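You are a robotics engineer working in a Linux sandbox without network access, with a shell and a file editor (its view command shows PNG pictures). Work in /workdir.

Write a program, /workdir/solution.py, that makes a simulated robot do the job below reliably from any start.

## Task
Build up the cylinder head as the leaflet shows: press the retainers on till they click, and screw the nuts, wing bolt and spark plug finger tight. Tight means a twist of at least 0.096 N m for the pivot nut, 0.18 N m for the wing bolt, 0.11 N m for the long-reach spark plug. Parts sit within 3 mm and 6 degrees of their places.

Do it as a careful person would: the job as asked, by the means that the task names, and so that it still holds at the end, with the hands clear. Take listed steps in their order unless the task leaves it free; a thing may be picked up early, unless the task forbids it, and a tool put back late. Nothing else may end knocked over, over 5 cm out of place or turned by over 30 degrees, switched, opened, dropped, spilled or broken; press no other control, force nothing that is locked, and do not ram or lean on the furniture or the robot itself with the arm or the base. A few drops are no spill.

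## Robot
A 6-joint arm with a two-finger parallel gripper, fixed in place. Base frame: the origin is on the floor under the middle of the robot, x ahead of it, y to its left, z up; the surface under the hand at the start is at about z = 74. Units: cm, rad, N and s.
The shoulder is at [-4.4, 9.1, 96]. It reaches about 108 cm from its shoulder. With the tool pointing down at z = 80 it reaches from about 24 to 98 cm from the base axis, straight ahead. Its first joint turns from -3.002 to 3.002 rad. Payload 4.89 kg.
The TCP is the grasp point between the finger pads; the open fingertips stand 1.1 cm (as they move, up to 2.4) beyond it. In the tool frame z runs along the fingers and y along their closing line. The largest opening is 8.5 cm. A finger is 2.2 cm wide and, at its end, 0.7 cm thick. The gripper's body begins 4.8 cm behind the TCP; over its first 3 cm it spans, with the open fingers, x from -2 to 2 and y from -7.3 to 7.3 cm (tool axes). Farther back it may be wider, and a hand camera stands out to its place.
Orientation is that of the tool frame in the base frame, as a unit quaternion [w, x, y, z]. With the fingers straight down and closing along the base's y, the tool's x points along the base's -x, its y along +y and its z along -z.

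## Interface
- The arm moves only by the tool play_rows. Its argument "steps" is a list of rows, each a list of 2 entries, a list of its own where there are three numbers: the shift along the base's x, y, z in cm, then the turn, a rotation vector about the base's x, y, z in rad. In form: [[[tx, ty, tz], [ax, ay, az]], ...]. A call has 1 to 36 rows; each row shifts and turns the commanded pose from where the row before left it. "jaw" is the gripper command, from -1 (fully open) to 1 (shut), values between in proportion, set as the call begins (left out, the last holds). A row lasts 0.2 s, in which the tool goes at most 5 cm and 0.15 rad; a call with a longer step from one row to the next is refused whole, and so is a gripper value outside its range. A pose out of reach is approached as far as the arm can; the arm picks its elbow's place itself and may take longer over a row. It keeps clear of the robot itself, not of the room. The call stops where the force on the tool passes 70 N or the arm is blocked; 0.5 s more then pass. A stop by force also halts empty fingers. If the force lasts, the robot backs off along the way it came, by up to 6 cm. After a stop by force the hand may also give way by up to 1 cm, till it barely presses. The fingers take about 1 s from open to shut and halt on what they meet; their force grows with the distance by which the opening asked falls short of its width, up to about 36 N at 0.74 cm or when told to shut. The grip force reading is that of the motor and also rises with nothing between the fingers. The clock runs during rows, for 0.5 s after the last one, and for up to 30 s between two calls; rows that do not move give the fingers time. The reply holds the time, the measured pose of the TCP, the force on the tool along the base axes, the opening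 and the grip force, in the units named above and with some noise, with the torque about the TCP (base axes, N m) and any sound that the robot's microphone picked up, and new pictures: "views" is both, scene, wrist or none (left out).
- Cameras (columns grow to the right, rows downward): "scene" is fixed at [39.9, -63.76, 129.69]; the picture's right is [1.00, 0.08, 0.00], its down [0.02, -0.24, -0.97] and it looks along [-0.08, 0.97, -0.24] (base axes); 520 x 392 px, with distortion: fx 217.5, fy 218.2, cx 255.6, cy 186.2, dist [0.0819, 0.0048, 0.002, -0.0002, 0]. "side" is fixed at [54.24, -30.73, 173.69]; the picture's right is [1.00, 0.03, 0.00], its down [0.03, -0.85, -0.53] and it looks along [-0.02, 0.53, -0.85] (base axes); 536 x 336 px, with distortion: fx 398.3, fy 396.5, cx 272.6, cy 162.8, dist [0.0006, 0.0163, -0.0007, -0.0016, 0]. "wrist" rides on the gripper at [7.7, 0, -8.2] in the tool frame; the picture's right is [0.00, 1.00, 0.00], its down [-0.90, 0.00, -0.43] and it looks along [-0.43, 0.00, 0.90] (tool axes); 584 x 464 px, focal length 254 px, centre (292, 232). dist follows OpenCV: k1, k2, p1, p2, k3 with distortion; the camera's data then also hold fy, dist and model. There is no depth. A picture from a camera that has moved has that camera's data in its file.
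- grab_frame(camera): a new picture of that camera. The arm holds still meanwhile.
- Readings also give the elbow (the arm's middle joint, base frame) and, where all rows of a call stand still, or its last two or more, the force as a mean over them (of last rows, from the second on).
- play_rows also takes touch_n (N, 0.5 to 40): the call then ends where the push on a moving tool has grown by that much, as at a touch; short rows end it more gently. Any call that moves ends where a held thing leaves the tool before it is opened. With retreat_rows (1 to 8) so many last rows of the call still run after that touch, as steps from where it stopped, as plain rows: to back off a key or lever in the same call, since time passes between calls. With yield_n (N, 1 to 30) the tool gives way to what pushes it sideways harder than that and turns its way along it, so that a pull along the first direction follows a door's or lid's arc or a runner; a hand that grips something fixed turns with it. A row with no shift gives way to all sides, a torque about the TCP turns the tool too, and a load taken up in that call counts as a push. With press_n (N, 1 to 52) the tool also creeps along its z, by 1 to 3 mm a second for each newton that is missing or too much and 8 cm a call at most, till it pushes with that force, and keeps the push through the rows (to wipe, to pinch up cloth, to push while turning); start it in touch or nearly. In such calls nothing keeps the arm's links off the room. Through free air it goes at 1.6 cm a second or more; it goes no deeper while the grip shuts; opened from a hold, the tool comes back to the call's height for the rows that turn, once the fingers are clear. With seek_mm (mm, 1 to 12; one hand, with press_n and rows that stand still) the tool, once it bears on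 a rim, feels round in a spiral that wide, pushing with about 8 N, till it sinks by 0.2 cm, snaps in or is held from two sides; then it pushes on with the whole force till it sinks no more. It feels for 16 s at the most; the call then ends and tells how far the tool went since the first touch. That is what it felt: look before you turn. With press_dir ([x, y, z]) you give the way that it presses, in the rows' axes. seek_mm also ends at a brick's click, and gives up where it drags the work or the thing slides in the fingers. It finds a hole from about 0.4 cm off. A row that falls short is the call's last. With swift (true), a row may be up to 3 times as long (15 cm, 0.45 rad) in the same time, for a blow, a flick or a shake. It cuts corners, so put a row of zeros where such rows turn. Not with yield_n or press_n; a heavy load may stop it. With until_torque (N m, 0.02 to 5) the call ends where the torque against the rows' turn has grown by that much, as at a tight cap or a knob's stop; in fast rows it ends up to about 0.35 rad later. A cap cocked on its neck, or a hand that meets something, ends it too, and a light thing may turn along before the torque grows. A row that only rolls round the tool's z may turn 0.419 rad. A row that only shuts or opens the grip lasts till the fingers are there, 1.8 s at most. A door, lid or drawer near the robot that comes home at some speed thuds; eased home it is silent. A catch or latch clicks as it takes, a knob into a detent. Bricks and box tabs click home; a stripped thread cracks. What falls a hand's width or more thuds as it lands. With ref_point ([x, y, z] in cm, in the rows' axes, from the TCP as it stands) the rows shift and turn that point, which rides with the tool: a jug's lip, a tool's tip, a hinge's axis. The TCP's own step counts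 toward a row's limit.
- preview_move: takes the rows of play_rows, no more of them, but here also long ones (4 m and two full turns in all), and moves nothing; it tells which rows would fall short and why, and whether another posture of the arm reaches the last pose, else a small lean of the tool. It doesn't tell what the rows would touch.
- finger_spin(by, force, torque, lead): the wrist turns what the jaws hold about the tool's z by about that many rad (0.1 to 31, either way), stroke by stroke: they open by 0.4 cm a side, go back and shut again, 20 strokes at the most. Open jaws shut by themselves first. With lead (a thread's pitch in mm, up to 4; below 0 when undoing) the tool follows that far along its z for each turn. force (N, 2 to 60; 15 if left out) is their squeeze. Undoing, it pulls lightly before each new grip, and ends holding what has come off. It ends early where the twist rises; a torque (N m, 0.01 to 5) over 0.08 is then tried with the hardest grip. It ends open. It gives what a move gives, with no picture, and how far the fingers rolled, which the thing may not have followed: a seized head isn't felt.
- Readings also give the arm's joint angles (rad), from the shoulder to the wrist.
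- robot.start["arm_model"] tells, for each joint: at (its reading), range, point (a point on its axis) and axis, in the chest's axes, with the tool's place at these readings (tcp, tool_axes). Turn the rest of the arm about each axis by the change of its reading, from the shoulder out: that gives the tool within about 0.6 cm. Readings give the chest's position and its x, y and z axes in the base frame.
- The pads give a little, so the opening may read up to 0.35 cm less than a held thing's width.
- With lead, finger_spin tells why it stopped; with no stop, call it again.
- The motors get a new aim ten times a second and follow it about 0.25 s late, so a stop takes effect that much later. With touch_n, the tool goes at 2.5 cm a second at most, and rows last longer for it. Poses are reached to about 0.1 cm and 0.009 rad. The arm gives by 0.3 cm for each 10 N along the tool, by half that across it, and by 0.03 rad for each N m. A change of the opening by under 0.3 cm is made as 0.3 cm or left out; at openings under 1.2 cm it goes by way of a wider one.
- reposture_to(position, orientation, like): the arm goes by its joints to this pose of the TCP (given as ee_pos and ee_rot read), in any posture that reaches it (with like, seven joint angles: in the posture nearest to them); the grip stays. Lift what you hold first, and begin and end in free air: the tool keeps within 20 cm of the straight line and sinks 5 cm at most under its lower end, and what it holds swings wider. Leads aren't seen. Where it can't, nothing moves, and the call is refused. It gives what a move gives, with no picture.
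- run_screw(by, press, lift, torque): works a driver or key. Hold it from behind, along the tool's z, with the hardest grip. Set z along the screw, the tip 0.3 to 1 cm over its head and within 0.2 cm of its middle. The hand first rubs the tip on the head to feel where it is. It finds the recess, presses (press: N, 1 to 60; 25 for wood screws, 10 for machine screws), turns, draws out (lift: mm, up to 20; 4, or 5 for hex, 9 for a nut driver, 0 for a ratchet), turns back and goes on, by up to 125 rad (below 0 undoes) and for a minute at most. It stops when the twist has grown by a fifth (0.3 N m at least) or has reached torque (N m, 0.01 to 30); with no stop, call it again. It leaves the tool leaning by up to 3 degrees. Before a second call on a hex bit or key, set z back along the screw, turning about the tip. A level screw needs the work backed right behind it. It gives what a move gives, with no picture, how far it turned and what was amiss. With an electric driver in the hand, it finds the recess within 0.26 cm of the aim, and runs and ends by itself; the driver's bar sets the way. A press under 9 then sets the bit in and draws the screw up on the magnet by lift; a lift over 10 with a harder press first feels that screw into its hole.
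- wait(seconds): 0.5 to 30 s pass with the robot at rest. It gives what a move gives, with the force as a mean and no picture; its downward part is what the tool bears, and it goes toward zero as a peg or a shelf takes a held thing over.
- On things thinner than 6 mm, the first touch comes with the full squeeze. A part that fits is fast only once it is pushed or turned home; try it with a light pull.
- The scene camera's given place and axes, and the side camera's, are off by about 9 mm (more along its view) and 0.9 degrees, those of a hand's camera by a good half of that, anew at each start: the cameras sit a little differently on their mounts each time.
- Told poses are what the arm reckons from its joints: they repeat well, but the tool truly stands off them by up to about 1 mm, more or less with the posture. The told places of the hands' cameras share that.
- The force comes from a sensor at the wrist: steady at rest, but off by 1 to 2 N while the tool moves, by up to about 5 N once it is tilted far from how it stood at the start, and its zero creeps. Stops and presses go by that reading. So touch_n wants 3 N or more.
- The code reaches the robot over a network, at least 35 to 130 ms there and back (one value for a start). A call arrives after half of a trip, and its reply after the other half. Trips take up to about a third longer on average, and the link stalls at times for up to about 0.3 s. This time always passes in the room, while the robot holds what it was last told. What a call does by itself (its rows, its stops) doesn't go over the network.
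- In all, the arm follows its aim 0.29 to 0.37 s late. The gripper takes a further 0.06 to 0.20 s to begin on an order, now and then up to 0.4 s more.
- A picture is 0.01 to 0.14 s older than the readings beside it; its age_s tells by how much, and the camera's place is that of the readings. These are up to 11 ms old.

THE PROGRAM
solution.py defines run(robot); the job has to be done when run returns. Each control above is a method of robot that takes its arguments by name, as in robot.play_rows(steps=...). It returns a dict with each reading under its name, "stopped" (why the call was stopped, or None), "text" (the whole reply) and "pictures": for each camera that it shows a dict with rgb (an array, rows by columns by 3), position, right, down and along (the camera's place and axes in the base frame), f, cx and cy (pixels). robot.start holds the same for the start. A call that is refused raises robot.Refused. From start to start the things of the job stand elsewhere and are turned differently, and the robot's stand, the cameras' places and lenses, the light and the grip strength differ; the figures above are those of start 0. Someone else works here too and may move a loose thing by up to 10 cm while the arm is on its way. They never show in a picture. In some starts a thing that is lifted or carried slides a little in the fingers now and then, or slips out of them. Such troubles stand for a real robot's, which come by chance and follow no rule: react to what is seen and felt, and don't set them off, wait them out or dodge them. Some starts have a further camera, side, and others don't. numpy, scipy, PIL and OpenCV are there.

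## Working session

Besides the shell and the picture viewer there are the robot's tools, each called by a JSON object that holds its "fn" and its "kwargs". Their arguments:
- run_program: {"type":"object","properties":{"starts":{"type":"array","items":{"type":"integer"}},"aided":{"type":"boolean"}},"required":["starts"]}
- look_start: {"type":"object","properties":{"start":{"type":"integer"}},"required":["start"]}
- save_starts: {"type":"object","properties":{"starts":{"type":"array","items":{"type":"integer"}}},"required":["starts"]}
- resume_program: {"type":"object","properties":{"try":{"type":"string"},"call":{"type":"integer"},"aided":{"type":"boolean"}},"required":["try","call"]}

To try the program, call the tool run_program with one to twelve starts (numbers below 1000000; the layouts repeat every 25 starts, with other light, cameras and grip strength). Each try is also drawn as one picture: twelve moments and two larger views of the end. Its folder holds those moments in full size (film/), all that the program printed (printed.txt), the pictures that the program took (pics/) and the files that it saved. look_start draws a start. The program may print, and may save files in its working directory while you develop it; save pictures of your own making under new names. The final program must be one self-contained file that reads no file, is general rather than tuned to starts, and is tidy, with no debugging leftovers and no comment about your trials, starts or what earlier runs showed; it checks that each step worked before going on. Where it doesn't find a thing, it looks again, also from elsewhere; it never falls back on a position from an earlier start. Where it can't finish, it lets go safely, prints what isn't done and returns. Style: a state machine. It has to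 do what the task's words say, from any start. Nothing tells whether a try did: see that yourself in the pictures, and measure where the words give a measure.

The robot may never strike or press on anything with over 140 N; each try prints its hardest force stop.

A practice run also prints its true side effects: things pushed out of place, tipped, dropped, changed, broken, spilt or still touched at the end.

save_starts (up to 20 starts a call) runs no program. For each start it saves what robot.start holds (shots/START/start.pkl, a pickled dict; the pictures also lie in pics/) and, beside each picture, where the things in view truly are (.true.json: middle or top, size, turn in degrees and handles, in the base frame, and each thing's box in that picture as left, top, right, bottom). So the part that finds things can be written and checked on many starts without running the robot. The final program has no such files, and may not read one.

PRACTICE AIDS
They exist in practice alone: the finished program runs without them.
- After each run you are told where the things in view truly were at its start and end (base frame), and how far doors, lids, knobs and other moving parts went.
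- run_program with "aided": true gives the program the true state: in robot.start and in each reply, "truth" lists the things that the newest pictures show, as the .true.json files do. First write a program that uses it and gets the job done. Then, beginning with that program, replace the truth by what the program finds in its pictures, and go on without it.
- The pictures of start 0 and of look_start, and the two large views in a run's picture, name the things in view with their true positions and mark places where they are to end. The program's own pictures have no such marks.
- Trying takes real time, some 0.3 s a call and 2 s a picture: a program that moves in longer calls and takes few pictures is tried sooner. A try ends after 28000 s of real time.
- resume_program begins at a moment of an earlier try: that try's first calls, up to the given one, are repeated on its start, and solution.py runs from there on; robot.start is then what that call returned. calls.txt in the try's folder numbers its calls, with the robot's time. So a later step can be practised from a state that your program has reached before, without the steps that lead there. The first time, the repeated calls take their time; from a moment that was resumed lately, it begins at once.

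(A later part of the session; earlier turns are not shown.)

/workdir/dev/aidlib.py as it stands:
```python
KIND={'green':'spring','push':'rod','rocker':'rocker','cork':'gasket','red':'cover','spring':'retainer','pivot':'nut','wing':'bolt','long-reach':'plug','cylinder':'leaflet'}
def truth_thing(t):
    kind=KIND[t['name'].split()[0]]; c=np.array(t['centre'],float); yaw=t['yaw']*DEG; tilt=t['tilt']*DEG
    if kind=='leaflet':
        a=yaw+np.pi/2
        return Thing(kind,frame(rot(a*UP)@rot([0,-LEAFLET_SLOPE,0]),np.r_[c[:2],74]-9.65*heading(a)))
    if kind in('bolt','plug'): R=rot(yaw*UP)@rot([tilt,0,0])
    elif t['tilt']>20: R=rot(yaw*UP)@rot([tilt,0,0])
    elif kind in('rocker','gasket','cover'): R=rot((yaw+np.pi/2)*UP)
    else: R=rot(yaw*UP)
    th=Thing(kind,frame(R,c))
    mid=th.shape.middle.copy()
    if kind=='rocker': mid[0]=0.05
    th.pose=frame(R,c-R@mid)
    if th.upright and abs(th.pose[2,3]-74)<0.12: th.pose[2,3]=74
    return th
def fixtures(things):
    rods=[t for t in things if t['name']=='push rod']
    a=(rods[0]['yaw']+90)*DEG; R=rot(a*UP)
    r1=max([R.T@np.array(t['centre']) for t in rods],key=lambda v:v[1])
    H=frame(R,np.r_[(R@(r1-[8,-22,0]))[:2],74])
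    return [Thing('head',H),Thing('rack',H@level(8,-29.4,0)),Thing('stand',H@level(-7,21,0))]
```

```bash
cd /workdir && cat dev/log.py dev/drop.py; cat dev/rlib.py; ls dev; ls runs | tail -12
```

```text
import pickle,time,traceback,os,resource
np.set_printoptions(precision=2,suppress=True,linewidth=200)
def f2(v): return '('+','.join('%.2f'%x for x in np.ravel(v))+')'
import sys
COV=set()
def _line(code,n):
    if code.co_filename.endswith('solution.py'): COV.add(n)
    return sys.monitoring.DISABLE
try: sys.monitoring.use_tool_id(1,'cov'); sys.monitoring.register_callback(1,sys.monitoring.events.LINE,_line); sys.monitoring.set_events(1,sys.monitoring.events.LINE)
except Exception as e: print(e)
class Dev(Job):
    def __init__(s,robot):
        super().__init__(robot)
        s.out=open('log.txt','w'); s.n=0; s.truth=[]; s.saved=[]; s.notes=[]
        arm,eyes=s.arm,s.eyes
        if ONLY: s.steps=[x for x in s.steps if x.kind in ONLY]
        call=arm.call
        def logged(rows,**o):
            s.n+=1
            try: return call(rows,**o)
            finally:
                r=arm.reply
                if 'views' in o:
                    new=r.get('truth',[]); s.truth=new+[x for x in s.truth if s.state in('search','examine') and all(np.linalg.norm(np.subtract(x['centre'],y['centre']))>.3 for y in new)]
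                s.out.write('    #%d t%.0f n%d %s p%s w%.2f f%s tq%.2f r%.2f %s %s\n'%(s.n,r['t'],len(rows),o or '',f2(arm.pose[:3,3]),arm.width,f2(arm.force),r['torque'][2],arm.roll,(r['stopped'] or '')[:45],[l for l in r['text'].splitlines() if l.startswith('heard')] or ''))
                if 'heard' in r['text'] and 'snap' not in r['text']: s.note([l for l in r['text'].splitlines() if l.startswith('heard')][0])
        arm.call=logged
        snap=eyes.snap
        def snapped():
            v=snap(); v.n=s.n
            s.saved.append(dict(n=s.n,state=s.state,pic={k:(cv2.imencode('.jpg',x,[cv2.IMWRITE_JPEG_QUALITY,97,cv2.IMWRITE_JPEG_SAMPLING_FACTOR,cv2.IMWRITE_JPEG_SAMPLING_FACTOR_444])[1] if k=='rgb' else x) for k,x in arm.reply['pictures']['wrist'].items()},pose=arm.pose.copy(),width=arm.width,truth=s.truth,offset=eyes.camera.offset.copy(),table=s.bench.table,
                things=[(t.kind,t.pose.copy(),t.fitted,t is s.part) for t in s.bench.things],held=None if s.held is None else s.held.copy()))
            return v
        eyes.snap=snapped
        ih=eyes.in_hand
        def in_hand(part,held,*a):
            new=ih(part,held,*a); d=new[:3,3]-held[:3,3]
            s.log('HAND %s change%s rot%s prior-err %s err %s'%(part.kind,f2(d),f2(rotvec(new[:3,:3]@held[:3,:3].T)/DEG),s.err(Thing(part.kind,arm.pose@held),arm.pose),s.err(Thing(part.kind,arm.pose@new),arm.pose)))
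            return new
        eyes.in_hand=in_hand
        cf=eyes.confirm
        def confirm(t,views):
            m=t.middle; ok=cf(t,views)
            s.log('CONF %s %s like %.2f moved%s err %s'%(t.kind,ok,likeness(outlines(t,views[-1:],s.bench.things),t.pose[None])[0],f2(t.middle-m),s.err(t)))
            return ok
        eyes.confirm=confirm
        fa=eyes.find_askew
        def find_askew(kind,ch,c):
            s.log('MASKS '+' '.join('%.0f'%(100*x.mask.mean()) for x in ch)); pickle.dump(s.saved,open('views.pkl','wb'))
            n=len(s.bench.things); fa(kind,ch,c); t=s.bench.things[-1]
            s.log('ASKEW '+('%.2f err %s'%(eyes.merit(t,eyes.best_views(t,[x.view for x in ch])),s.err(t)) if len(s.bench.things)>n else 'none'))
        eyes.find_askew=find_askew
        idf=eyes.identify
        def identify(t,views):
            l=idf(t,views); s.log('IDENT #%d %.2f %s err %s'%(s.n,l,'askew' if t.askew else '',s.err(t))); return l
        eyes.identify=identify
        ins=eyes.inspect
        def inspect(t,views,starts):
            p=starts[0]; l=ins(t,views,starts); H=s.bench.head.pose
            s.log('INSP %s like %.2f off%s rot%s err %s truth %s'%(t.kind,l,f2((t.pose[:3,3]-p[:3,3])@H[:3,:3]),f2(rotvec(t.pose[:3,:3]@p[:3,:3].T)/DEG),s.err(t),s.raw(t)))
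            return l
        eyes.inspect=inspect
    def match(s,t):
        c=[x for x in s.truth if KIND.get(x['name'].split()[0])==t.kind]
        return min(c,key=lambda x:np.linalg.norm(np.array(x['centre'])-t.middle)) if c else None
    def raw(s,t):
        x=s.match(t)
        return x and '%s y%.0f t%.0f'%(x['centre'],x['yaw'],x['tilt'])
    def err(s,t,tool=None):
        x=s.match(t)
        if not x: return '-'
        m=t.shape.middle.copy()
        if t.kind=='rocker': m[0]=0.05
        d=apply(t.pose,m)-x['centre']
        if tool is not None: d=d@tool[:3,:3]
        return '%s tilt %.0f/%.0f'%(f2(d),np.degrees(np.arccos(np.clip(t.pose[2,2],-1,1))),x['tilt'])
    def log(s,text): s.out.write(text+'\n'); s.out.flush()
    def note(s,text): s.log('NOTE '+text); s.notes.append('#%d %s'%(s.n,text.replace('the ','')[:60]))
    def plan(s):
        t0=time.process_time(); super().plan(); g=s.grasp
        s.log('PLAN %s -> %s hold %d tilt %.0f open %.1f cost %.1f cpu %.1f'%(s.part.kind,s.place.name,HOLDS[s.part.kind].index(g.hold),np.degrees(np.arccos(-g.pose[2,2])),g.opening,g.cost,time.process_time()-t0))
    def insert(s,pose):
        n=s.n
        try: super().insert(pose)
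        finally:
            if s.held is not None:
                d=(s.arm.pose@s.held)[:3,3]-pose[:3,3]
                s.log('INS %s %s calls %d d%s'%(s.part.kind,s.place.name,s.n-n,f2(d)))
                if s.n-n>9: s.notes.append('%s/%s %d calls'%(s.part.kind,s.place.name,s.n-n))
    def take_stock(s,kinds,views,*a):
        before=list(s.bench.things); super().take_stock(kinds,views,*a)
        if kinds: s.log('STOCK '+'; '.join('%s %.2f %s'%(t.kind,s.eyes.merit(t,s.eyes.best_views(t,views)) if t.kind!='stand' else 0,f2(t.middle)) for t in s.bench.things if t not in before)+' MISSING %s'%s.missing())
    def survey(s):
        h,l=s.bench.things; L=inverse(h.pose)@l.pose; s.log('ORI n%d head %s y%.0f leaf %s y%.0f'%(len(s.views),f2(h.pose[:3,3]),azimuth(h.pose[:3,0])/DEG,f2(L[:3,3]),azimuth(L[:3,0])/DEG))
        if ONLY==['orient']: return State.FINISH
        return super().survey()
    def feel_table(s):
        z=s.bench.table; super().feel_table(); s.log('TABLE %.2f -> %.2f head %s yaw %.2f cam %s'%(z,s.bench.table,f2(s.bench.head.pose[:3,3]),azimuth(s.bench.head.pose[:3,0])/DEG,f2(s.eyes.camera.offset*[1,1,1,57,57,57])))
    def run(s):
        for st in State:
            name=st.name.lower()
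            if hasattr(s,name):
                def wrapped(f=getattr(s,name),name=name):
                    s.state=name; s.truth=[] if name in('search','examine') else s.truth; s.log('== %s #%d %s cpu %.0f rss %d'%(name,s.n,s.steps[0].kind if s.steps else '',time.process_time(),resource.getrusage(0).ru_maxrss//1024))
                    if name=='search': s.note('search '+s.steps[0].kind)
                    try: return f()
                    except Setback as e: s.note('%s(%s): %s'%(name,s.steps[0].kind if s.steps else '',e)); raise
                    except Exception: traceback.print_exc(limit=-2); s.log(traceback.format_exc()); raise
                setattr(s,name,wrapped)
        try: super().run()
        except Exception: traceback.print_exc(limit=-3); s.log(traceback.format_exc())
        finally:
            s.log('END '+'; '.join('%s %s y%.0f t%.0f'%(x['name'],x['centre'],x['yaw'],x['tilt']) for x in s.truth)); pickle.dump(s.saved,open('views.pkl','wb')); s.out.close(); pickle.dump(COV,open('cov.pkl','wb'))
            print('left',len(s.steps),'calls',s.n,'cpu %.0f'%time.process_time(),'rss',resource.getrusage(0).ru_maxrss//1024,'|',' | '.join(s.notes)[:420])
def run(robot): Dev(robot).run()

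class Dropper(Dev):
    """Opens the fingers once somewhere on the way of each part, to practise the recovery."""
    def __init__(s,robot):
        super().__init__(robot); s.rng=np.random.default_rng(int(abs(np.sum(robot.start['pictures']['wrist']['rgb'][::7,::7].astype(int))))); s.dropped=set(); s.drops=[]
    def carry(s,goal):
        key=len(s.steps)
        if s.drops.count(key)>=REPEAT or s.place.name!='seat' or s.part.kind not in DROP or s.rng.random()>CHANCE: return super().carry(goal)
        s.drops.append(key); arm=s.arm; s.setbacks=0; s.bench.mirages=[]; s.part.failed_grasps=[]
        way=s.planner.route(goal,arm.width,[s.part],apply(s.held,s.part.points()))
        k=int(len(way)*s.rng.uniform(LATE,1.0))
        if k>2: arm.play(way[:k-1])
        try: arm.play(way[max(k-1,0):k+2],jaw=arm.jaw(arm.width+0.9),rest=3)
        except Slip: pass
        arm.rest(3,views='scene'); p=apply(arm.pose@s.held,s.part.shape.middle); H=inverse(s.bench.head.pose)
        known=[t.middle for t in s.bench.things if t is not s.part and t.kind==s.part.kind]
        c=[x for x in s.truth if KIND.get(x['name'].split()[0])==s.part.kind and all(np.linalg.norm(x['centre']-m)>.6 for m in known)]
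        s.log('DROP %s %d/%d from %s lands %s'%(s.part.kind,k,len(way),f2(apply(H,p)),[(f2(apply(H,x['centre'])),x['tilt']) for x in c]))
        raise Slip('dropped')
    def finish(s):
        if s.steps: s.log('GIVEUP %s %s'%(s.steps[0].kind,s.setback))
        return super().finish()
    def note(s,text): s.log('NOTE '+text)
def run(robot): Dropper(robot).run()
import sys,pickle,glob,time,os; sys.path.insert(0,'dev')
for f in sorted(glob.glob('src/[1-9]*.py'))+['dev/aidlib.py']: exec(compile(open(f).read(),f,'exec'))
exec(open('dev/vlib.py').read().split("def overlay")[1].join(["def overlay",""]).split("def others")[0])
np.set_printoptions(precision=2,suppress=True,linewidth=200)
def rundir(r): return glob.glob('runs/%s'%r)[0] if '_' in r else r
_c={}
def recs(r):
    if r not in _c: _c.clear(); _c[r]=pickle.load(open('runs/%s/views.pkl'%r,'rb'))
    return _c[r]
def view(r,n,offset=None):
    R=recs(r); d=[x for x in R if x['n']==n][0]; cam=Camera()
    for x in R:
        if x['n']<=n:
            p=x['pic']; cam.mounts.append(inverse(x['pose'])@frame(Rotation.from_matrix(np.array([p['right'],p['down'],p['along']]).T).as_matrix(),p['position']))
    p=dict(d['pic']); p['rgb']=cv2.imdecode(p['rgb'],1)
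    v=View(cam,p,d['pose'],d['width']); cam.offset=d['offset'].copy() if offset is None else offset
    v.n=n; v.truth=d['truth']; v.held=d['held']; v.state=d['state']; v.table=d['table']; v.things=[]; v.part=None; v.width=d['width']
    for k,pose,fitted,me in d['things']:
        t=Thing(k,pose); t.fitted=fitted; v.things.append(t)
        if me: v.part=t
    if v.held is not None and v.part: v.part.pose=v.tool@v.held
    return v
def show(items,cols=3,R=None,S=1,all=False):
    ims=[]
    for r,n in items:
        v=view(r,n); T=v.things if all or v.part is None else [v.part]
        im=overlay(v,T,v.things,None if R is None else v.part.middle,R or 0,S,1.15)
        cv2.putText(im,'%s #%d'%(r[-6:],n),(4,14),0,.5,(255,255,0),1); ims.append(im)
    grid(ims,cols)
def changes_at(r,n):
    """Changes of the compare state that began at call n."""
    R=recs(r); after=[]
    for d in R:
        if d['n']>n:
            if d['state']!='compare': break
            after.append(d)
    out=[]; b=Bench(after[0]['table']); V=[view(r,d['n']) for d in after]; b.things=V[0].things
    for d,v in zip(after,V):
        c=[x for x in R if x['n']<n and x['state'] in('check','survey') and np.linalg.norm(x['pose']-d['pose'])<.35]
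        ok=[x for x in c if x['state']=='survey' or R[R.index(x) if 0 else [y['n'] for y in R].index(x['n'])]]
        ref=None
        for x in c[::-1]:
            nxt=[y for y in R if y['n']>x['n'] and y['state'] not in('check','survey','orient')][0]
            if x['state']=='survey' or nxt['state']=='look': ref=x; break
        st=view(r,nxt['n']); bv=view(r,ref['n'],v.camera.offset)
        if ref['state']=='survey': bv.camera=v.camera
        ch=Change(bv,st.things,v,b); ch.before=bv; out.append(ch)
    return out,b
def true_part(r,n,kind,b):
    T={}
    for d in recs(r):
        if n-12<d['n']<n+30 and d['state'] in('search','compare'):
            for t in d['truth']:
                if KIND.get(t['name'].split()[0])==kind and all(np.linalg.norm(t['centre']-x.middle)>.7 for x in b.all(kind)): T=t
    return T
class Rb: pass
def job_at(r,n):
    """A job in the state of the record n."""
    v=view(r,n); rb=Rb(); rb.start=pickle.load(open('shots/%d/start.pkl'%(int(r.split('start')[1])%25),'rb'))
    J=Job(rb); J.bench.things=view(r,[d['n'] for d in recs(r) if d['state'] not in('orient','survey')][0]).things; J.bench.table=v.table; J.bench.outline_area(); J.bench.things=v.things; J.arm.pose=v.tool; J.arm.width=v.width; J.part=v.part; J.eyes.camera=v.camera
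    J.arm.roll=J.arm.kinematics.solve([v.tool])[2][0]
    while J.part is not None and J.steps[0].kind!=J.part.kind: J.steps.pop(0)
    return J
def why(J,poses):
    K=J.arm.kinematics; poses=np.asarray(poses); fine,first,last,links=K.solve(poses); along=poses[:,:3,2]
    out=np.stack([np.cos(first),np.sin(first),0*first],1); side=np.cross(UP,out); w=links[:,0]-K.base
    for p,f,l,s,ww,o in zip(poses,fine,last,(side*along).sum(1),w,out): print(p[:3,3],'tilt %.0f'%np.degrees(np.arccos(-p[2,2])),f,'last %.2f side %.2f fwd %.0f reach %.1f/%.1f'%(l,s,ww@o,np.hypot(ww@o,ww[2]),K.upper+K.fore))
def nearest(J,pose,opening):
    balls=hand_balls(opening); links=J.arm.kinematics.solve([pose])[3][0]
    P=np.vstack([apply(pose,balls[:,:3]),links]); R=np.r_[balls[:,3],np.full(len(links),ARM_RADIUS)]
    o=[(float((t.distance(P)-R).min()),t.kind,int((t.distance(P)-R).argmin())-len(P)) for t in J.bench.things]
    return ['%.2f %s ball%d'%x for x in sorted(o)[:2]],'table %.2f'%(P[:,2]-R-J.bench.table).min()
def search_at(r,n):
    """Job, changes of the search that began after call n."""
    R=recs(r); after=[]
    for d in R:
        if d['n']>n:
            if d['state']!='search' or len(after)>=21 or (after and any(np.linalg.norm(d['pose']-x['pose'])<.3 for x in after)): break
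            after.append(d)
    J=job_at(r,after[0]['n']); out=[]; log=open('runs/%s/log.txt'%r).read()
    for d in after:
        c=[x for x in R if x['n']<n-9 and x['state'] in('check','survey') and np.linalg.norm(x['pose']-d['pose'])<.35]
        if not c: continue
        ref=c[-1]; v=view(r,d['n']); bv=view(r,ref['n'],v.camera.offset); bv.camera=v.camera
        nxt=[y for y in R if y['n']>ref['n'] and y['state'] not in('check','survey','orient')][0]
        ch=Change(bv,view(r,nxt['n']).things,v,J.bench); ch.before=bv; ch.raw=v; out.append(ch)
    return J,out
aidlib.py
ba.py
big_test.py
build.sh
cal_test.py
chk_test.py
collect.py
cov_test.py
crops.py
dims.py
drop.py
ed.py
fall_test.py
find_test.py
hands.py
hb.py
hlib.py
id2.py
id_test.py
lay.py
lg.sh
lint.py
log.py
m1.py
m2.py
m3.py
m4.py
old_bench.py
orth.py
plan_test.py
pr.sh
probes.py
rlib.py
route_test.py
sol_033.py
sol_046.py
src_v0
src_v1
src_v2
src_v3
src_v4
src_v5
src_v6
src_v7
src_v8
st.sh
story.sh
t1.py
t2.py
t3.py
t4.py
t5.py
tools.py
vlib.py
x1.py
x10.py
x11.py
x12.py
x2.py
x20.py
x3.py
x4.py
x5.py
x6.py
x7.py
x8.py
x9.py
x_head.py
xbase.py
054_start1162
054_start1163
054_start1169
054_start1173
055_start1175
055_start1177
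055_start1179
055_start1182
055_start1187
055_start1188
055_start1194
055_start1198
```

```bash
cd /workdir && cat src/58_eyes.py src/57_change.py; sed -n 280,300p src/60_job.py
```

```text
# Turns about its own axis, in degrees, after which a thing looks much the same.
TWINS = {"head": (90, 180, 270), "rack": (180,), "cover": (90,), "gasket": (90,), "rocker": (180,),
         "nut": (20, 40), "bolt": (30, 60, 90, 120, 150), "plug": (30,)}
# The least merit of a true find.
MERITS = {"head": 0.45, "rack": 0.45, "leaflet": 0.4, "cover": 0.35, "gasket": 0.25, "spring": 0.15,
          "retainer": 0.25, "nut": 0.12, "rocker": 0.22, "rod": 0.25, "bolt": 0.22, "plug": 0.2}


def resting(thing, spread):
    """The doubt about a thing that stands or lies on something."""
    axis = thing.pose[:3, 2]
    if thing.askew:
        return Doubt(thing.pose, thing.middle, [spread] * 3, [min(0.25, 1.5 * spread / thing.shape.radius)] * 3)
    if thing.kind == "leaflet":
        return Doubt(thing.pose, thing.pose[:3, 3], (2 * spread, 2 * spread, 0.2), (0, 0.03, 0.1 * spread),
                     rot(azimuth(axis) * UP))
    if thing.kind in SHAFTS and not thing.on_its_side:
        return Doubt(thing.pose, thing.pose[:3, 3], (0.05, 0.05, 0.1), (0.025, 0.025, 0.15 * (thing.kind != "rod")))
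    yaw = min(0.15, 1.2 * spread / thing.shape.radius)
    if thing.on_its_side:
        return Doubt(thing.pose, thing.middle, (spread, spread, 0.2), (0.15, 0.06, yaw), rot(azimuth(axis) * UP))
    return Doubt(thing.pose, thing.middle, (spread, spread, 0.04),
                 (0, 0, 0 if thing.kind in ("spring", "retainer") else yaw))


def lying_flat(thing, table):
    """The doubt about a thing on its side, if nothing but the table is under it."""
    axes = rot(azimuth(thing.pose[:3, 2]) * UP)
    pose = frame(axes, table * UP) @ lying(thing.kind, thing.roll)
    pose = shifted(pose, (thing.middle - apply(pose, thing.shape.middle)) * [1, 1, 0])
    return Doubt(pose, apply(pose, thing.shape.middle), (0.1, 0.1, 0.02), (0.05, 0.001, 0.02), axes)


class Eyes:
    """Takes pictures with the wrist camera and finds things in them."""

    def __init__(self, arm, bench):
        self.arm, self.bench = arm, bench
        self.camera = Camera()

    def snap(self):
        picture = self.arm.picture()
        return View(self.camera, picture, self.arm.pose, self.arm.width)

    def best_views(self, thing, views, count=5):
        """The nearest views that show most of the thing."""
        def distance(view):
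            return np.linalg.norm(view.pose[:3, 3] - thing.middle)

        views = sorted((view for view in views if view.inside(view.project(thing.middle), 0)), key=distance)
        seen = outlines(thing, views[:2 * count], self.bench.things)
        seen.sort(key=lambda outline: distance(outline.view) / outline.share)
        return [outline.view for outline in seen[:count]]

    def settle(self, thing, views, spread, twins=False):
        """Fits a thing at rest, if asked also turned to its look-alike poses. Gives its likeness."""
        starts = [thing.pose]
        if twins:
            starts += [thing.pose @ level(0, 0, 0, turn * DEG) for turn in TWINS.get(thing.kind, ())]
            if thing.kind in ("bolt", "plug") and not thing.upright:
                starts += [turned(pose, np.pi * UP, thing.middle) for pose in starts]
        results = []
        for thing.pose in starts:
            results.append((fit(thing, views, self.bench.things, resting(thing, spread)), thing.pose))
        best, pose = max(results, key=lambda result: result[0])
        thing.pose = pose
        if twins and thing.on_its_side and thing.kind in SHAFTS and not thing.askew:
            flat = fit(thing, views, self.bench.things, lying_flat(thing, self.bench.table))
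            if flat < 0.8 * best:
                thing.pose = pose
        return best

    def home_in(self, thing, views, twins=False):
        """Fits a thing whose pose is only roughly known; a large one that lies askew takes several rounds."""
        for spread in (1.2, 0.8, 0.5) if thing.askew and thing.shape.radius > 6 else ():
            self.settle(thing, views, spread)
        return self.settle(thing, views, 0.28, twins)

    def merit(self, thing, views):
        """How sure it is that the thing stands there, by its edges and its colour. Steel may glare
        and mirrors what it lies on, so colour counts for less if that is not the table."""
        seen = outlines(thing, views, self.bench.things)
        if len(seen) < 2 or max(outline.share for outline in seen) < 0.3:
            return 0.0
        merit = likeness(seen, thing.pose[None])[0]
        if thing.kind != "head":
            spread = np.array([0.16, 0.16, 1.2 if TINTS[thing.kind] is STEEL else 0.6]) * (2.5 if thing.askew else 1)
            merit *= np.exp(-0.5 * (((tint(thing, seen) - TINTS[thing.kind]) / spread) ** 2).sum())
        return merit

    def find(self, kinds, views, centre, half, cell, fallen=False):
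        """Searches a square of the table for one thing for each entry of kinds, and adds those that
        it finds to the bench. Gives them."""
        if not kinds:
            return []
        chart = Chart(views, self.bench.table, centre, half, cell, self.bench.things)
        candidates = []
        for kind in sorted(set(kinds)):
            for rest, period in RESTS[kind][:None if fallen else 1]:
                for pose in chart.search(kind, rest, period, 3 + 3 * kinds.count(kind)):
                    thing = Thing(kind, pose)
                    close = self.best_views(thing, views)
                    self.settle(thing, close, 1.2 * cell)
                    candidates.append((self.merit(thing, close) / MERITS[kind], thing, close))
        wanted, found = list(kinds), []
        for merit, thing, close in sorted(candidates, key=lambda entry: -entry[0] * entry[1].shape.radius ** 0.5):
            if merit > 1 and thing.kind in wanted and (thing.kind == "leaflet" or self.bench.admits(thing)):
                self.settle(thing, close, cell, twins=True)
                wanted.remove(thing.kind)
                found.append(thing)
                self.bench.things.append(thing)
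        return found

    def find_askew(self, kind, traces, centre):
        """Adds to the bench a thing that has fallen near the point and may lie anyhow, on anything."""
        candidates = []
        for pose in poses_filling(kind, traces, self.bench, centre, 24):
            thing = Thing(kind, pose, askew=True)
            close = self.best_views(thing, [trace.view for trace in traces])
            self.home_in(thing, close)
            candidates.append((self.merit(thing, close) * self.bench.admits(thing), thing))
        merit, thing = max(candidates, key=lambda entry: entry[0], default=(0, None))
        if merit > 0.22:
            self.bench.things.append(thing)

    def identify(self, part, views):
        """Tries every way in which a part may lie about where it seems to be, and takes the one that
        explains most of the edges. Gives its likeness."""
        bench, kind, radius = self.bench, part.kind, part.shape.radius
        traces = silhouettes(kind, views)
        starts = [(part.pose, part.askew), (part.pose, True)]
        if kind == "gasket":
            starts += [(pose, True) for pose in poses_filling(kind, traces, bench, part.middle, 8)]
        for ground in {bench.table, part.bottom if part.bottom > bench.table + 0.3 else bench.table}:
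            chart = Chart(views, ground, part.middle, 2 * radius + 3, 0.08 + 0.02 * radius)
            starts += [(pose, askew) for rest, period in RESTS[kind]
                       for pose in chart.search(kind, rest, period, 2, 1.5 + 0.15 * radius)
                       for askew in {ground > bench.table, kind in SHAFTS or ground > bench.table}]
        results = [(0, 0, *starts[0])]
        for part.pose, part.askew in starts:
            score = self.home_in(part, views, twins=True) * filled(part, traces, bench.things) - 0.05 * part.askew
            seen = outlines(part, views, bench.things)
            if len(seen) > 1 and bench.admits(part):
                evidence = (score - 0.22) * sum(outline.weights.sum() for outline in seen)
                results.append((evidence, score, part.pose, part.askew))
        _, score, part.pose, part.askew = max(results, key=lambda result: result[0])
        if kind in REVERSIBLE and part.pose[2, 2] < 0:
            part.pose = turned(part.pose, np.pi * part.pose[:3, 0], apply(part.pose, part.shape.middle * UP))
        if part.pose[2, 2] > np.cos(5 * DEG):
            part.askew = False
            if kind not in SHAFTS:
                part.pose = turned(part.pose, swing(part.pose[:3, 2], UP), part.middle)
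        elif bench.room_round(part) < 0.15:
            part.askew = True
        return score

    def review(self, views):
        """Takes off the bench the loose things that the views no longer show."""
        for thing in [thing for thing in self.bench.things if thing.kind in (*NAMES, "rack") and not thing.fitted]:
            close = self.best_views(thing, views)
            if len(close) > 1 and self.settle(thing, close, 0.2) < 0.2:
                self.bench.things.remove(thing)

    def find_at(self, thing, views):
        """Adds the thing to the bench if the views show it about where its pose is."""
        close = self.best_views(thing, views)
        self.settle(thing, close, 0.2, twins=True)
        if self.merit(thing, close) > MERITS[thing.kind]:
            self.bench.things.append(thing)

    def confirm(self, thing, views):
        """Fits a thing to close views. Tells whether the newest of them shows it there."""
        self.settle(thing, views, 0.25, twins=True)
        return likeness(outlines(thing, views[-1:], self.bench.things), thing.pose[None])[0] > 0.2

    def misses(self, thing, views):
        """Whether one of the views that should show much of the thing does not show it."""
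        return any(outline.share > 0.4 and likeness([outline], thing.pose[None])[0] < 0.25
                   for outline in outlines(thing, views, self.bench.things))

    def in_hand(self, part, held, hold, shaken):
        """The pose of the held part in the tool frame, as a picture shows it now. It is taken to
        have slid or swivelled in the fingers only if it fits clearly better so. The pads set a
        part straight between them, but not the bolt by the tips of its wings."""
        view = self.snap()
        start, axes = view.tool @ held, view.tool[:3, :3]
        point = apply(start, hold.point)
        cocked = 0.03 if part.kind == "bolt" and hold.closing is not None else 0.007
        doubts = [(0.0, Doubt(start, point, (0.07, 0.04, 0.07), (cocked, 0.008, cocked), axes))]
        for way in {tuple(np.round(way, 1)) for way in (axes[:, 2], -UP)}:
            way = unit(np.array(way))
            doubts += [(0.06, Doubt(shifted(start, slide * way), point + slide * way, (0.08, 0.04, 0.2),
                                    (cocked, 0.02, cocked), rot(swing(axes[:, 2], way)) @ axes))
                       for slide in (-0.5, 0.4, 0.9)]
        if shaken or part.kind != "rod":
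            doubts.append((0.1, Doubt(start, point, (0.3, 0.04, 0.3), (cocked, 0.08, cocked), axes)))
        seen, results = Thing(part.kind, start), []
        for handicap, doubt in doubts:
            results.append((fit(seen, [view], [], doubt, 800) - handicap, seen.pose))
        return inverse(view.tool) @ max(results, key=lambda result: result[0])[1]

    def inspect(self, part, views, starts):
        """Fits a part that has been put on, from each of some poses; it is taken to stand higher than the
        first only if it fits clearly better so. Gives its likeness, or 0 if what is there has another colour."""
        yaw = 0.15 if part.kind in ("nut", "bolt", "plug") else 0.05 * (part.kind in TWINS)
        part.pose, results = starts[0], []
        if filled(part, silhouettes(part.kind, views), self.bench.things) < 0.86:
            return 0.0
        for part.pose in starts:
            doubt = Doubt(part.pose, part.middle, (0.15, 0.15, 0.2), (0.02, 0.02, yaw))
            results.append((fit(part, views, self.bench.things, doubt), part.pose))
        best, part.pose = max(results, key=lambda result: result[0] - 0.1 * abs(result[1][2, 3] - starts[0][2, 3]))
        hue = tint(part, outlines(part, views, self.bench.things)) - TINTS[part.kind]
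        return best * (np.hypot(*hue[:2]) < 0.3)

    def raise_bench(self, rise):
        """Corrects the height of all that was seen, and the camera's place along the tool."""
        self.camera.offset[:3] -= rise * self.camera.mount[2, :3]
        self.bench.table += rise
        for thing in self.bench.things:
            thing.pose = shifted(thing.pose, rise * UP)


class Change:
    """Where a view differs from one taken before from the same place, apart from things that are
    known to have moved, and the view with no edges elsewhere."""

    def __init__(self, before, stock, view, bench):
        ground = [(x, y, 25) for x in (-9, 9) for y in (-9, 9)]
        mapping = cv2.getPerspectiveTransform(*(each.project(apply(view.pose, ground)).astype(np.float32)
                                                for each in (before, view)))
        old = cv2.warpPerspective(before.colour, mapping, tuple(view.size), borderMode=cv2.BORDER_REPLICATE)
        old *= np.median(view.colour[..., 0]) / np.median(old[..., 0])
        excess = np.maximum(view.colour - cv2.dilate(old, None), cv2.erode(old, None) - view.colour).clip(0)
        moved = [thing for these, those in ((stock, bench.things), (bench.things, stock)) for thing in these
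                 if not any(other.kind == thing.kind and np.linalg.norm(other.middle - thing.middle) < 0.7
                            for other in those)]
        self.valid = view.open_area(moved)
        differs = (np.linalg.norm(excess, axis=2) > 6 + 2 * view.noise).astype(np.uint8)
        differs = cv2.morphologyEx(differs, cv2.MORPH_CLOSE, np.ones((7, 7), np.uint8))
        self.mask = cv2.dilate(differs, None) * self.valid
        self.view = copy.copy(view)
        self.view.window = cv2.dilate(self.mask, None)[..., None]


class Silhouette:
    """Where a view shows a part's hue."""

    def __init__(self, view, kind):
        logs = np.log(view.rgb + 4.0)
        hue = (logs[..., ::2] - logs[..., 1:2] - view.usual[:2] - TINTS[kind][:2]) / HUE_RANGES[kind]
        self.view, self.valid = view, view.open_area()
        self.mask = cv2.medianBlur((np.linalg.norm(hue, axis=2) < 1).astype(np.uint8), 3) * self.valid


def silhouettes(kind, views):
    return [Silhouette(view, kind) for view in views if kind in HUE_RANGES]


def filled(thing, traces, others):
    """How much of the gasket lies on its silhouettes; by edges alone it is mistaken for the head's
    flange and for its stand. Other things are told well enough by their edges."""
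    if thing.kind != "gasket":
        return 1.0
    ring, shown = apply(thing.pose, GASKET_RING), [0]
    for trace in traces:
        view = trace.view
        points = ring[sample(trace.valid, view.project(ring)) > 0]
        for other in others:
            points = points if other is thing else points[~other.hides(points, view.pose[:3, 3])]
        shown += list(sample(trace.mask, view.project(points)) > 0)
    return np.mean(shown)


def batches(array, size=4000):
    """The array in pieces that are small enough to work on at once."""
    return [array[first:first + size] for first in range(0, len(array), size)]


def marked_space(traces, bench, corner, cell, counts):
    """A grid of cells, true where most of the views that see the cell show a change or a silhouette."""
    def marked(points):
        shown, seen = np.zeros((2, len(points)))
        for trace in traces:
            pixels = trace.view.project(points)
            sees = sample(trace.valid, pixels) > 0
            for thing in bench.things:
                sees[sees] = ~thing.hides(points[sees], trace.view.pose[:3, 3])
            shown, seen = shown + sees * sample(trace.mask, pixels), seen + sees
        return (shown > 0.6 * seen + 0.5) & (bench.distance(points, bench.unseen, 1.0) > -0.4)

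    cells = corner.astype(np.float32) + cell * np.indices(counts, np.float32).reshape(3, -1).T
    votes = np.concatenate([sum(sample(trace.mask, trace.view.project(batch)) for trace in traces)
                            for batch in batches(cells)])
    space = np.zeros(len(cells), bool)
    for index in batches(np.flatnonzero(votes >= 2)):
        space[index] = marked(cells[index])
    return space.reshape(counts)


def poses_filling(kind, traces, bench, centre, count):
    """Poses near a point, of any orientation, in which a thing lies as far as can be in marked space."""
    cell, counts = 0.35, (150, 150, 80)
    corner = np.r_[centre[:2] - cell * counts[0] / 2, bench.table + 0.15]
    space, random = marked_space(traces, bench, corner, cell, counts), np.random.default_rng(0)
    if not space.any():
        return []
    shape, apart = SHAPES[kind], distance_transform_edt(~space) * cell
    points = random.uniform(-shape.radius, shape.radius, (200000, 3)) + shape.middle
    points = np.vstack([batch[shape.distance(batch) < 0] for batch in batches(points)])[:60] - shape.middle

    def fill(turns, middles, blur):
        places = (points @ turns.transpose(0, 2, 1) + middles[:, None] - corner) / cell
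        index = np.clip(np.round(places), 0, np.array(space.shape) - 1).astype(int)
        return (1 / (1 + (apart[tuple(index.T)] / blur) ** 2)).mean(0) - (places[..., 2] < -1).mean(1)

    turns = Rotation.random(20000, random).as_matrix()
    turns[::2] = (Rotation.from_rotvec(random.uniform(0, FULL, (10000, 1)) * UP).as_matrix()
                  @ random.choice([rest[:3, :3] for rest, _ in RESTS[kind]], 10000))
    middles = (corner + cell * random.choice(np.argwhere(space), 20000)
               - np.einsum("nij,nj->ni", turns, random.choice(points, 20000)))
    scores = np.concatenate([fill(*batch, 0.2 * shape.radius) for batch in zip(batches(turns), batches(middles))])
    results = []
    for k in np.argsort(-scores)[:3 * count]:
        turn, middle = turns[k], middles[k]
        for spread in np.geomspace(0.25, 0.03, 8):
            steps = np.vstack([np.zeros(6), random.normal(0, spread, (150, 6))])
            trials = Rotation.from_rotvec(steps[:, :3]).as_matrix() @ turn, middle + 0.6 * shape.radius * steps[:, 3:]
            scores = fill(*trials, 0.2 + spread * shape.radius)
            turn, middle = (each[scores.argmax()] for each in trials)
        results.append((scores.max(), frame(turn, middle - turn @ shape.middle)))
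    return [pose for _, pose in sorted(results, key=lambda result: -result[0])[:count]]
        self.head_record = self.record(self.look_round(apply(head.pose, INSPECTION_HEIGHT * UP), ALL_ROUND))
        self.resume, self.setbacks = State.CHOOSE, 0
        return State.SEARCH if self.missing() else State.CHOOSE

    def choose(self):
        """Takes the nearest part for the leaflet's next step."""
        self.resume = State.CHOOSE
        if not self.steps or self.setbacks >= MOST_SETBACKS:
            return State.FINISH
        parts = self.bench.loose(self.steps[0].kind)
        if not parts or self.lost is not None:
            return State.SEARCH
        if self.part not in parts:
            self.part = min(parts, key=lambda part: gap(part.pose, self.bench.head.pose))
        return State.LOOK

    def search(self):
        """Looks over the work area for what is missing. A lost part may lie on anything, so for it
        earlier pictures are taken again to see what has changed; cover and gasket show by their hue."""
        bench, eyes, kind = self.bench, self.eyes, self.steps[0].kind
        centre, half = apply(bench.head.pose, WORK_AREA[0]), WORK_AREA[1]
```

```bash
cd /workdir && grep -v '^    #' runs/055_start1187/log.txt | tail -80 | cut -c1-220; grep -n DROP runs/055*/log.txt | cut -c1-200
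```

```text
== recover #1016 gasket cpu 229 rss 389
== examine #1019 gasket cpu 229 rss 389
IDENT #1027 0.81 askew err (0.02,-0.02,0.01) tilt 5/5
== fetch #1027 gasket cpu 232 rss 389
PLAN gasket -> table hold 8 tilt 24 open 1.2 cost 7.3 cpu 2.1
CONF gasket True like 0.87 moved(0.00,-0.01,-0.00) err (0.02,-0.03,0.00) tilt 5/5
PLAN gasket -> table hold 8 tilt 24 open 1.2 cost 7.3 cpu 2.1
NOTE fetch(gasket): the fingers met something beside the cover gasket
== recover #1032 gasket cpu 237 rss 389
== examine #1034 gasket cpu 237 rss 389
IDENT #1042 0.80 askew err (0.02,-0.04,0.01) tilt 5/5
== fetch #1042 gasket cpu 240 rss 389
PLAN gasket -> table hold 8 tilt 12 open 1.2 cost 7.3 cpu 2.4
CONF gasket True like 0.88 moved(-0.00,-0.00,-0.01) err (0.02,-0.04,-0.00) tilt 5/5
PLAN gasket -> table hold 8 tilt 12 open 1.2 cost 7.4 cpu 2.3
NOTE fetch(gasket): the fingers met something beside the cover gasket
== recover #1047 gasket cpu 245 rss 389
== examine #1050 gasket cpu 245 rss 389
IDENT #1058 0.80  err (0.02,-0.04,-0.02) tilt 0/5
== fetch #1058 gasket cpu 249 rss 389
PLAN gasket -> table hold 5 tilt 0 open 1.2 cost 7.0 cpu 2.5
CONF gasket True like 0.66 moved(0.01,-0.03,-0.01) err (0.03,-0.07,-0.03) tilt 0/5
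PLAN gasket -> table hold 5 tilt 0 open 1.2 cost 7.1 cpu 2.8
NOTE fetch(gasket): the fingers met something beside the cover gasket
== recover #1063 gasket cpu 254 rss 389
== examine #1065 gasket cpu 254 rss 389
IDENT #1073 0.80 askew err (0.02,-0.02,0.01) tilt 5/5
== fetch #1073 gasket cpu 257 rss 389
PLAN gasket -> table hold 9 tilt 12 open 1.2 cost 7.4 cpu 2.9
CONF gasket True like 0.86 moved(-0.01,0.00,-0.01) err (0.02,-0.02,-0.00) tilt 5/5
PLAN gasket -> table hold 0 tilt 0 open 1.2 cost 7.6 cpu 3.0
CONF gasket True like 0.88 moved(-0.00,-0.00,0.00) err (0.02,-0.02,0.00) tilt 5/5
PLAN gasket -> table hold 0 tilt 0 open 1.2 cost 7.7 cpu 3.0
NOTE fetch(gasket): the fingers met something beside the cover gasket
== recover #1080 gasket cpu 267 rss 389
== examine #1082 gasket cpu 267 rss 389
IDENT #1090 0.80 askew err (0.03,-0.04,0.00) tilt 5/5
== fetch #1090 gasket cpu 271 rss 389
PLAN gasket -> table hold 8 tilt 12 open 1.2 cost 7.3 cpu 3.2
CONF gasket True like 0.86 moved(0.00,-0.00,0.01) err (0.03,-0.04,0.01) tilt 5/5
PLAN gasket -> table hold 8 tilt 12 open 1.2 cost 7.3 cpu 3.2
NOTE fetch(gasket): the fingers met something beside the cover gasket
== recover #1095 gasket cpu 278 rss 389
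== examine #1098 gasket cpu 278 rss 389
IDENT #1106 0.80 askew err (0.02,-0.02,0.01) tilt 5/5
== fetch #1106 gasket cpu 281 rss 389
PLAN gasket -> table hold 9 tilt 12 open 1.2 cost 7.4 cpu 3.4
CONF gasket True like 0.87 moved(-0.01,0.00,-0.00) err (0.02,-0.02,0.01) tilt 5/5
PLAN gasket -> table hold 9 tilt 12 open 1.2 cost 7.8 cpu 3.2
NOTE fetch(gasket): the fingers met something beside the cover gasket
== recover #1111 gasket cpu 288 rss 389
== examine #1113 gasket cpu 288 rss 389
IDENT #1121 0.81  err (0.01,-0.04,0.00) tilt 0/5
== fetch #1121 gasket cpu 292 rss 389
PLAN gasket -> table hold 0 tilt 12 open 1.2 cost 7.5 cpu 3.5
CONF gasket True like 0.76 moved(0.00,-0.01,-0.02) err (0.01,-0.05,-0.01) tilt 0/5
PLAN gasket -> table hold 5 tilt 12 open 1.2 cost 7.4 cpu 3.4
CONF gasket True like 0.58 moved(0.00,-0.00,-0.02) err (0.01,-0.05,-0.03) tilt 0/5
PLAN gasket -> table hold 5 tilt 12 open 1.2 cost 7.4 cpu 3.4
NOTE fetch(gasket): the fingers did not close on the cover gasket
== recover #1129 gasket cpu 303 rss 389
== examine #1131 gasket cpu 303 rss 389
IDENT #1139 0.80 askew err (0.03,-0.02,0.01) tilt 5/5
== fetch #1139 gasket cpu 306 rss 389
PLAN gasket -> table hold 4 tilt 36 open 1.2 cost 7.8 cpu 3.6
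CONF gasket True like 0.85 moved(0.01,-0.00,0.00) err (0.04,-0.02,0.01) tilt 5/5
PLAN gasket -> table hold 4 tilt 36 open 1.2 cost 7.8 cpu 3.6
NOTE fetch(gasket): the fingers met something beside the cover gasket
== recover #1143 gasket cpu 313 rss 389
== examine #1145 gasket cpu 313 rss 389
IDENT #1153 0.80  err (0.02,-0.05,-0.03) tilt 0/5
== fetch #1153 gasket cpu 317 rss 389
PLAN gasket -> table hold 0 tilt 24 open 1.2 cost 7.7 cpu 4.2
CONF gasket True like 0.39 moved(0.01,0.00,-0.00) err (0.03,-0.05,-0.03) tilt 0/5
PLAN gasket -> table hold 0 tilt 24 open 1.2 cost 7.7 cpu 3.9
NOTE fetch(gasket): the fingers met something beside the cover gasket
== recover #1158 gasket cpu 325 rss 389
== finish #1160 gasket cpu 325 rss 389
GIVEUP gasket the fingers met something beside the cover gasket
END green valve spring [53.8, 50.3, 85.2] y25 t0; push rod [53.8, 43.2, 82.7] y-34 t1; rocker arm [55.6, 44.9, 88.3] y-49 t0; green valve spring [57.4, 46.7, 85.2] y124 t0; push rod [50.2, 46.8, 82.7] y-34 t1; rocker arm
runs/055_start1175/log.txt:875:DROP gasket 38/39 from (0.04,-0.02,18.08) lands [('(1.19,0.72,10.85)', 7)]
runs/055_start1177/log.txt:761:DROP gasket 18/19 from (0.01,0.07,18.01) lands [('(-0.72,0.86,11.08)', 7)]
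runs/055_start1179/log.txt:622:DROP gasket 18/19 from (0.00,0.05,18.13) lands [('(0.88,0.56,10.98)', 7)]
runs/055_start1179/log.txt:775:DROP gasket 27/28 from (-0.02,0.00,18.00) lands [('(1.23,-0.21,11.08)', 0)]
runs/055_start1179/log.txt:946:DROP gasket 38/40 from (0.01,0.02,18.05) lands [('(-1.11,-1.27,11.98)', 22)]
runs/055_start1182/log.txt:684:DROP gasket 18/19 from (0.02,-0.03,18.06) lands [('(0.42,-0.44,11.05)', 0)]
runs/055_start1182/log.txt:796:DROP gasket 38/40 from (-0.03,0.04,18.00) lands [('(-1.20,-1.22,11.85)', 25)]
runs/055_start1187/log.txt:889:DROP gasket 18/19 from (0.00,-0.00,18.02) lands [('(-1.12,1.60,11.85)', 25)]
runs/055_start1187/log.txt:1191:DROP gasket 16/17 from (0.01,0.03,18.04) lands [('(-0.06,0.83,10.65)', 5)]
runs/055_start1188/log.txt:755:DROP gasket 34/36 from (0.06,-0.03,18.07) lands [('(-1.14,1.21,11.86)', 25)]
runs/055_start1188/log.txt:864:DROP gasket 38/40 from (-0.04,-0.10,18.05) lands [('(-1.07,-1.40,11.76)', 26)]
runs/055_start1188/log.txt:976:DROP gasket 37/39 from (-0.05,0.02,18.06) lands [('(-1.00,-1.47,11.96)', 19)]
runs/055_start1194/log.txt:646:DROP gasket 18/19 from (0.00,0.16,18.01) lands [('(-0.29,-1.00,11.04)', 7)]
runs/055_start1194/log.txt:847:DROP gasket 23/25 from (0.04,-0.03,18.09) lands [('(-1.21,0.35,11.94)', 20)]
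runs/055_start1194/log.txt:999:DROP gasket 24/25 from (-0.06,0.01,18.04) lands [('(-0.85,-0.57,11.04)', 7)]
runs/055_start1198/log.txt:873:DROP gasket 19/21 from (-0.01,0.05,18.08) lands [('(0.81,0.83,11.06)', 7)]
runs/055_start1198/log.txt:1204:DROP gasket 30/31 from (-0.05,0.01,18.00) lands [('(-0.69,-1.17,11.06)', 7)]
runs/055_start1198/log.txt:1384:DROP gasket 39/41 from (-0.03,-0.05,18.09) lands [('(-0.69,1.23,12.26)', 14)]
```

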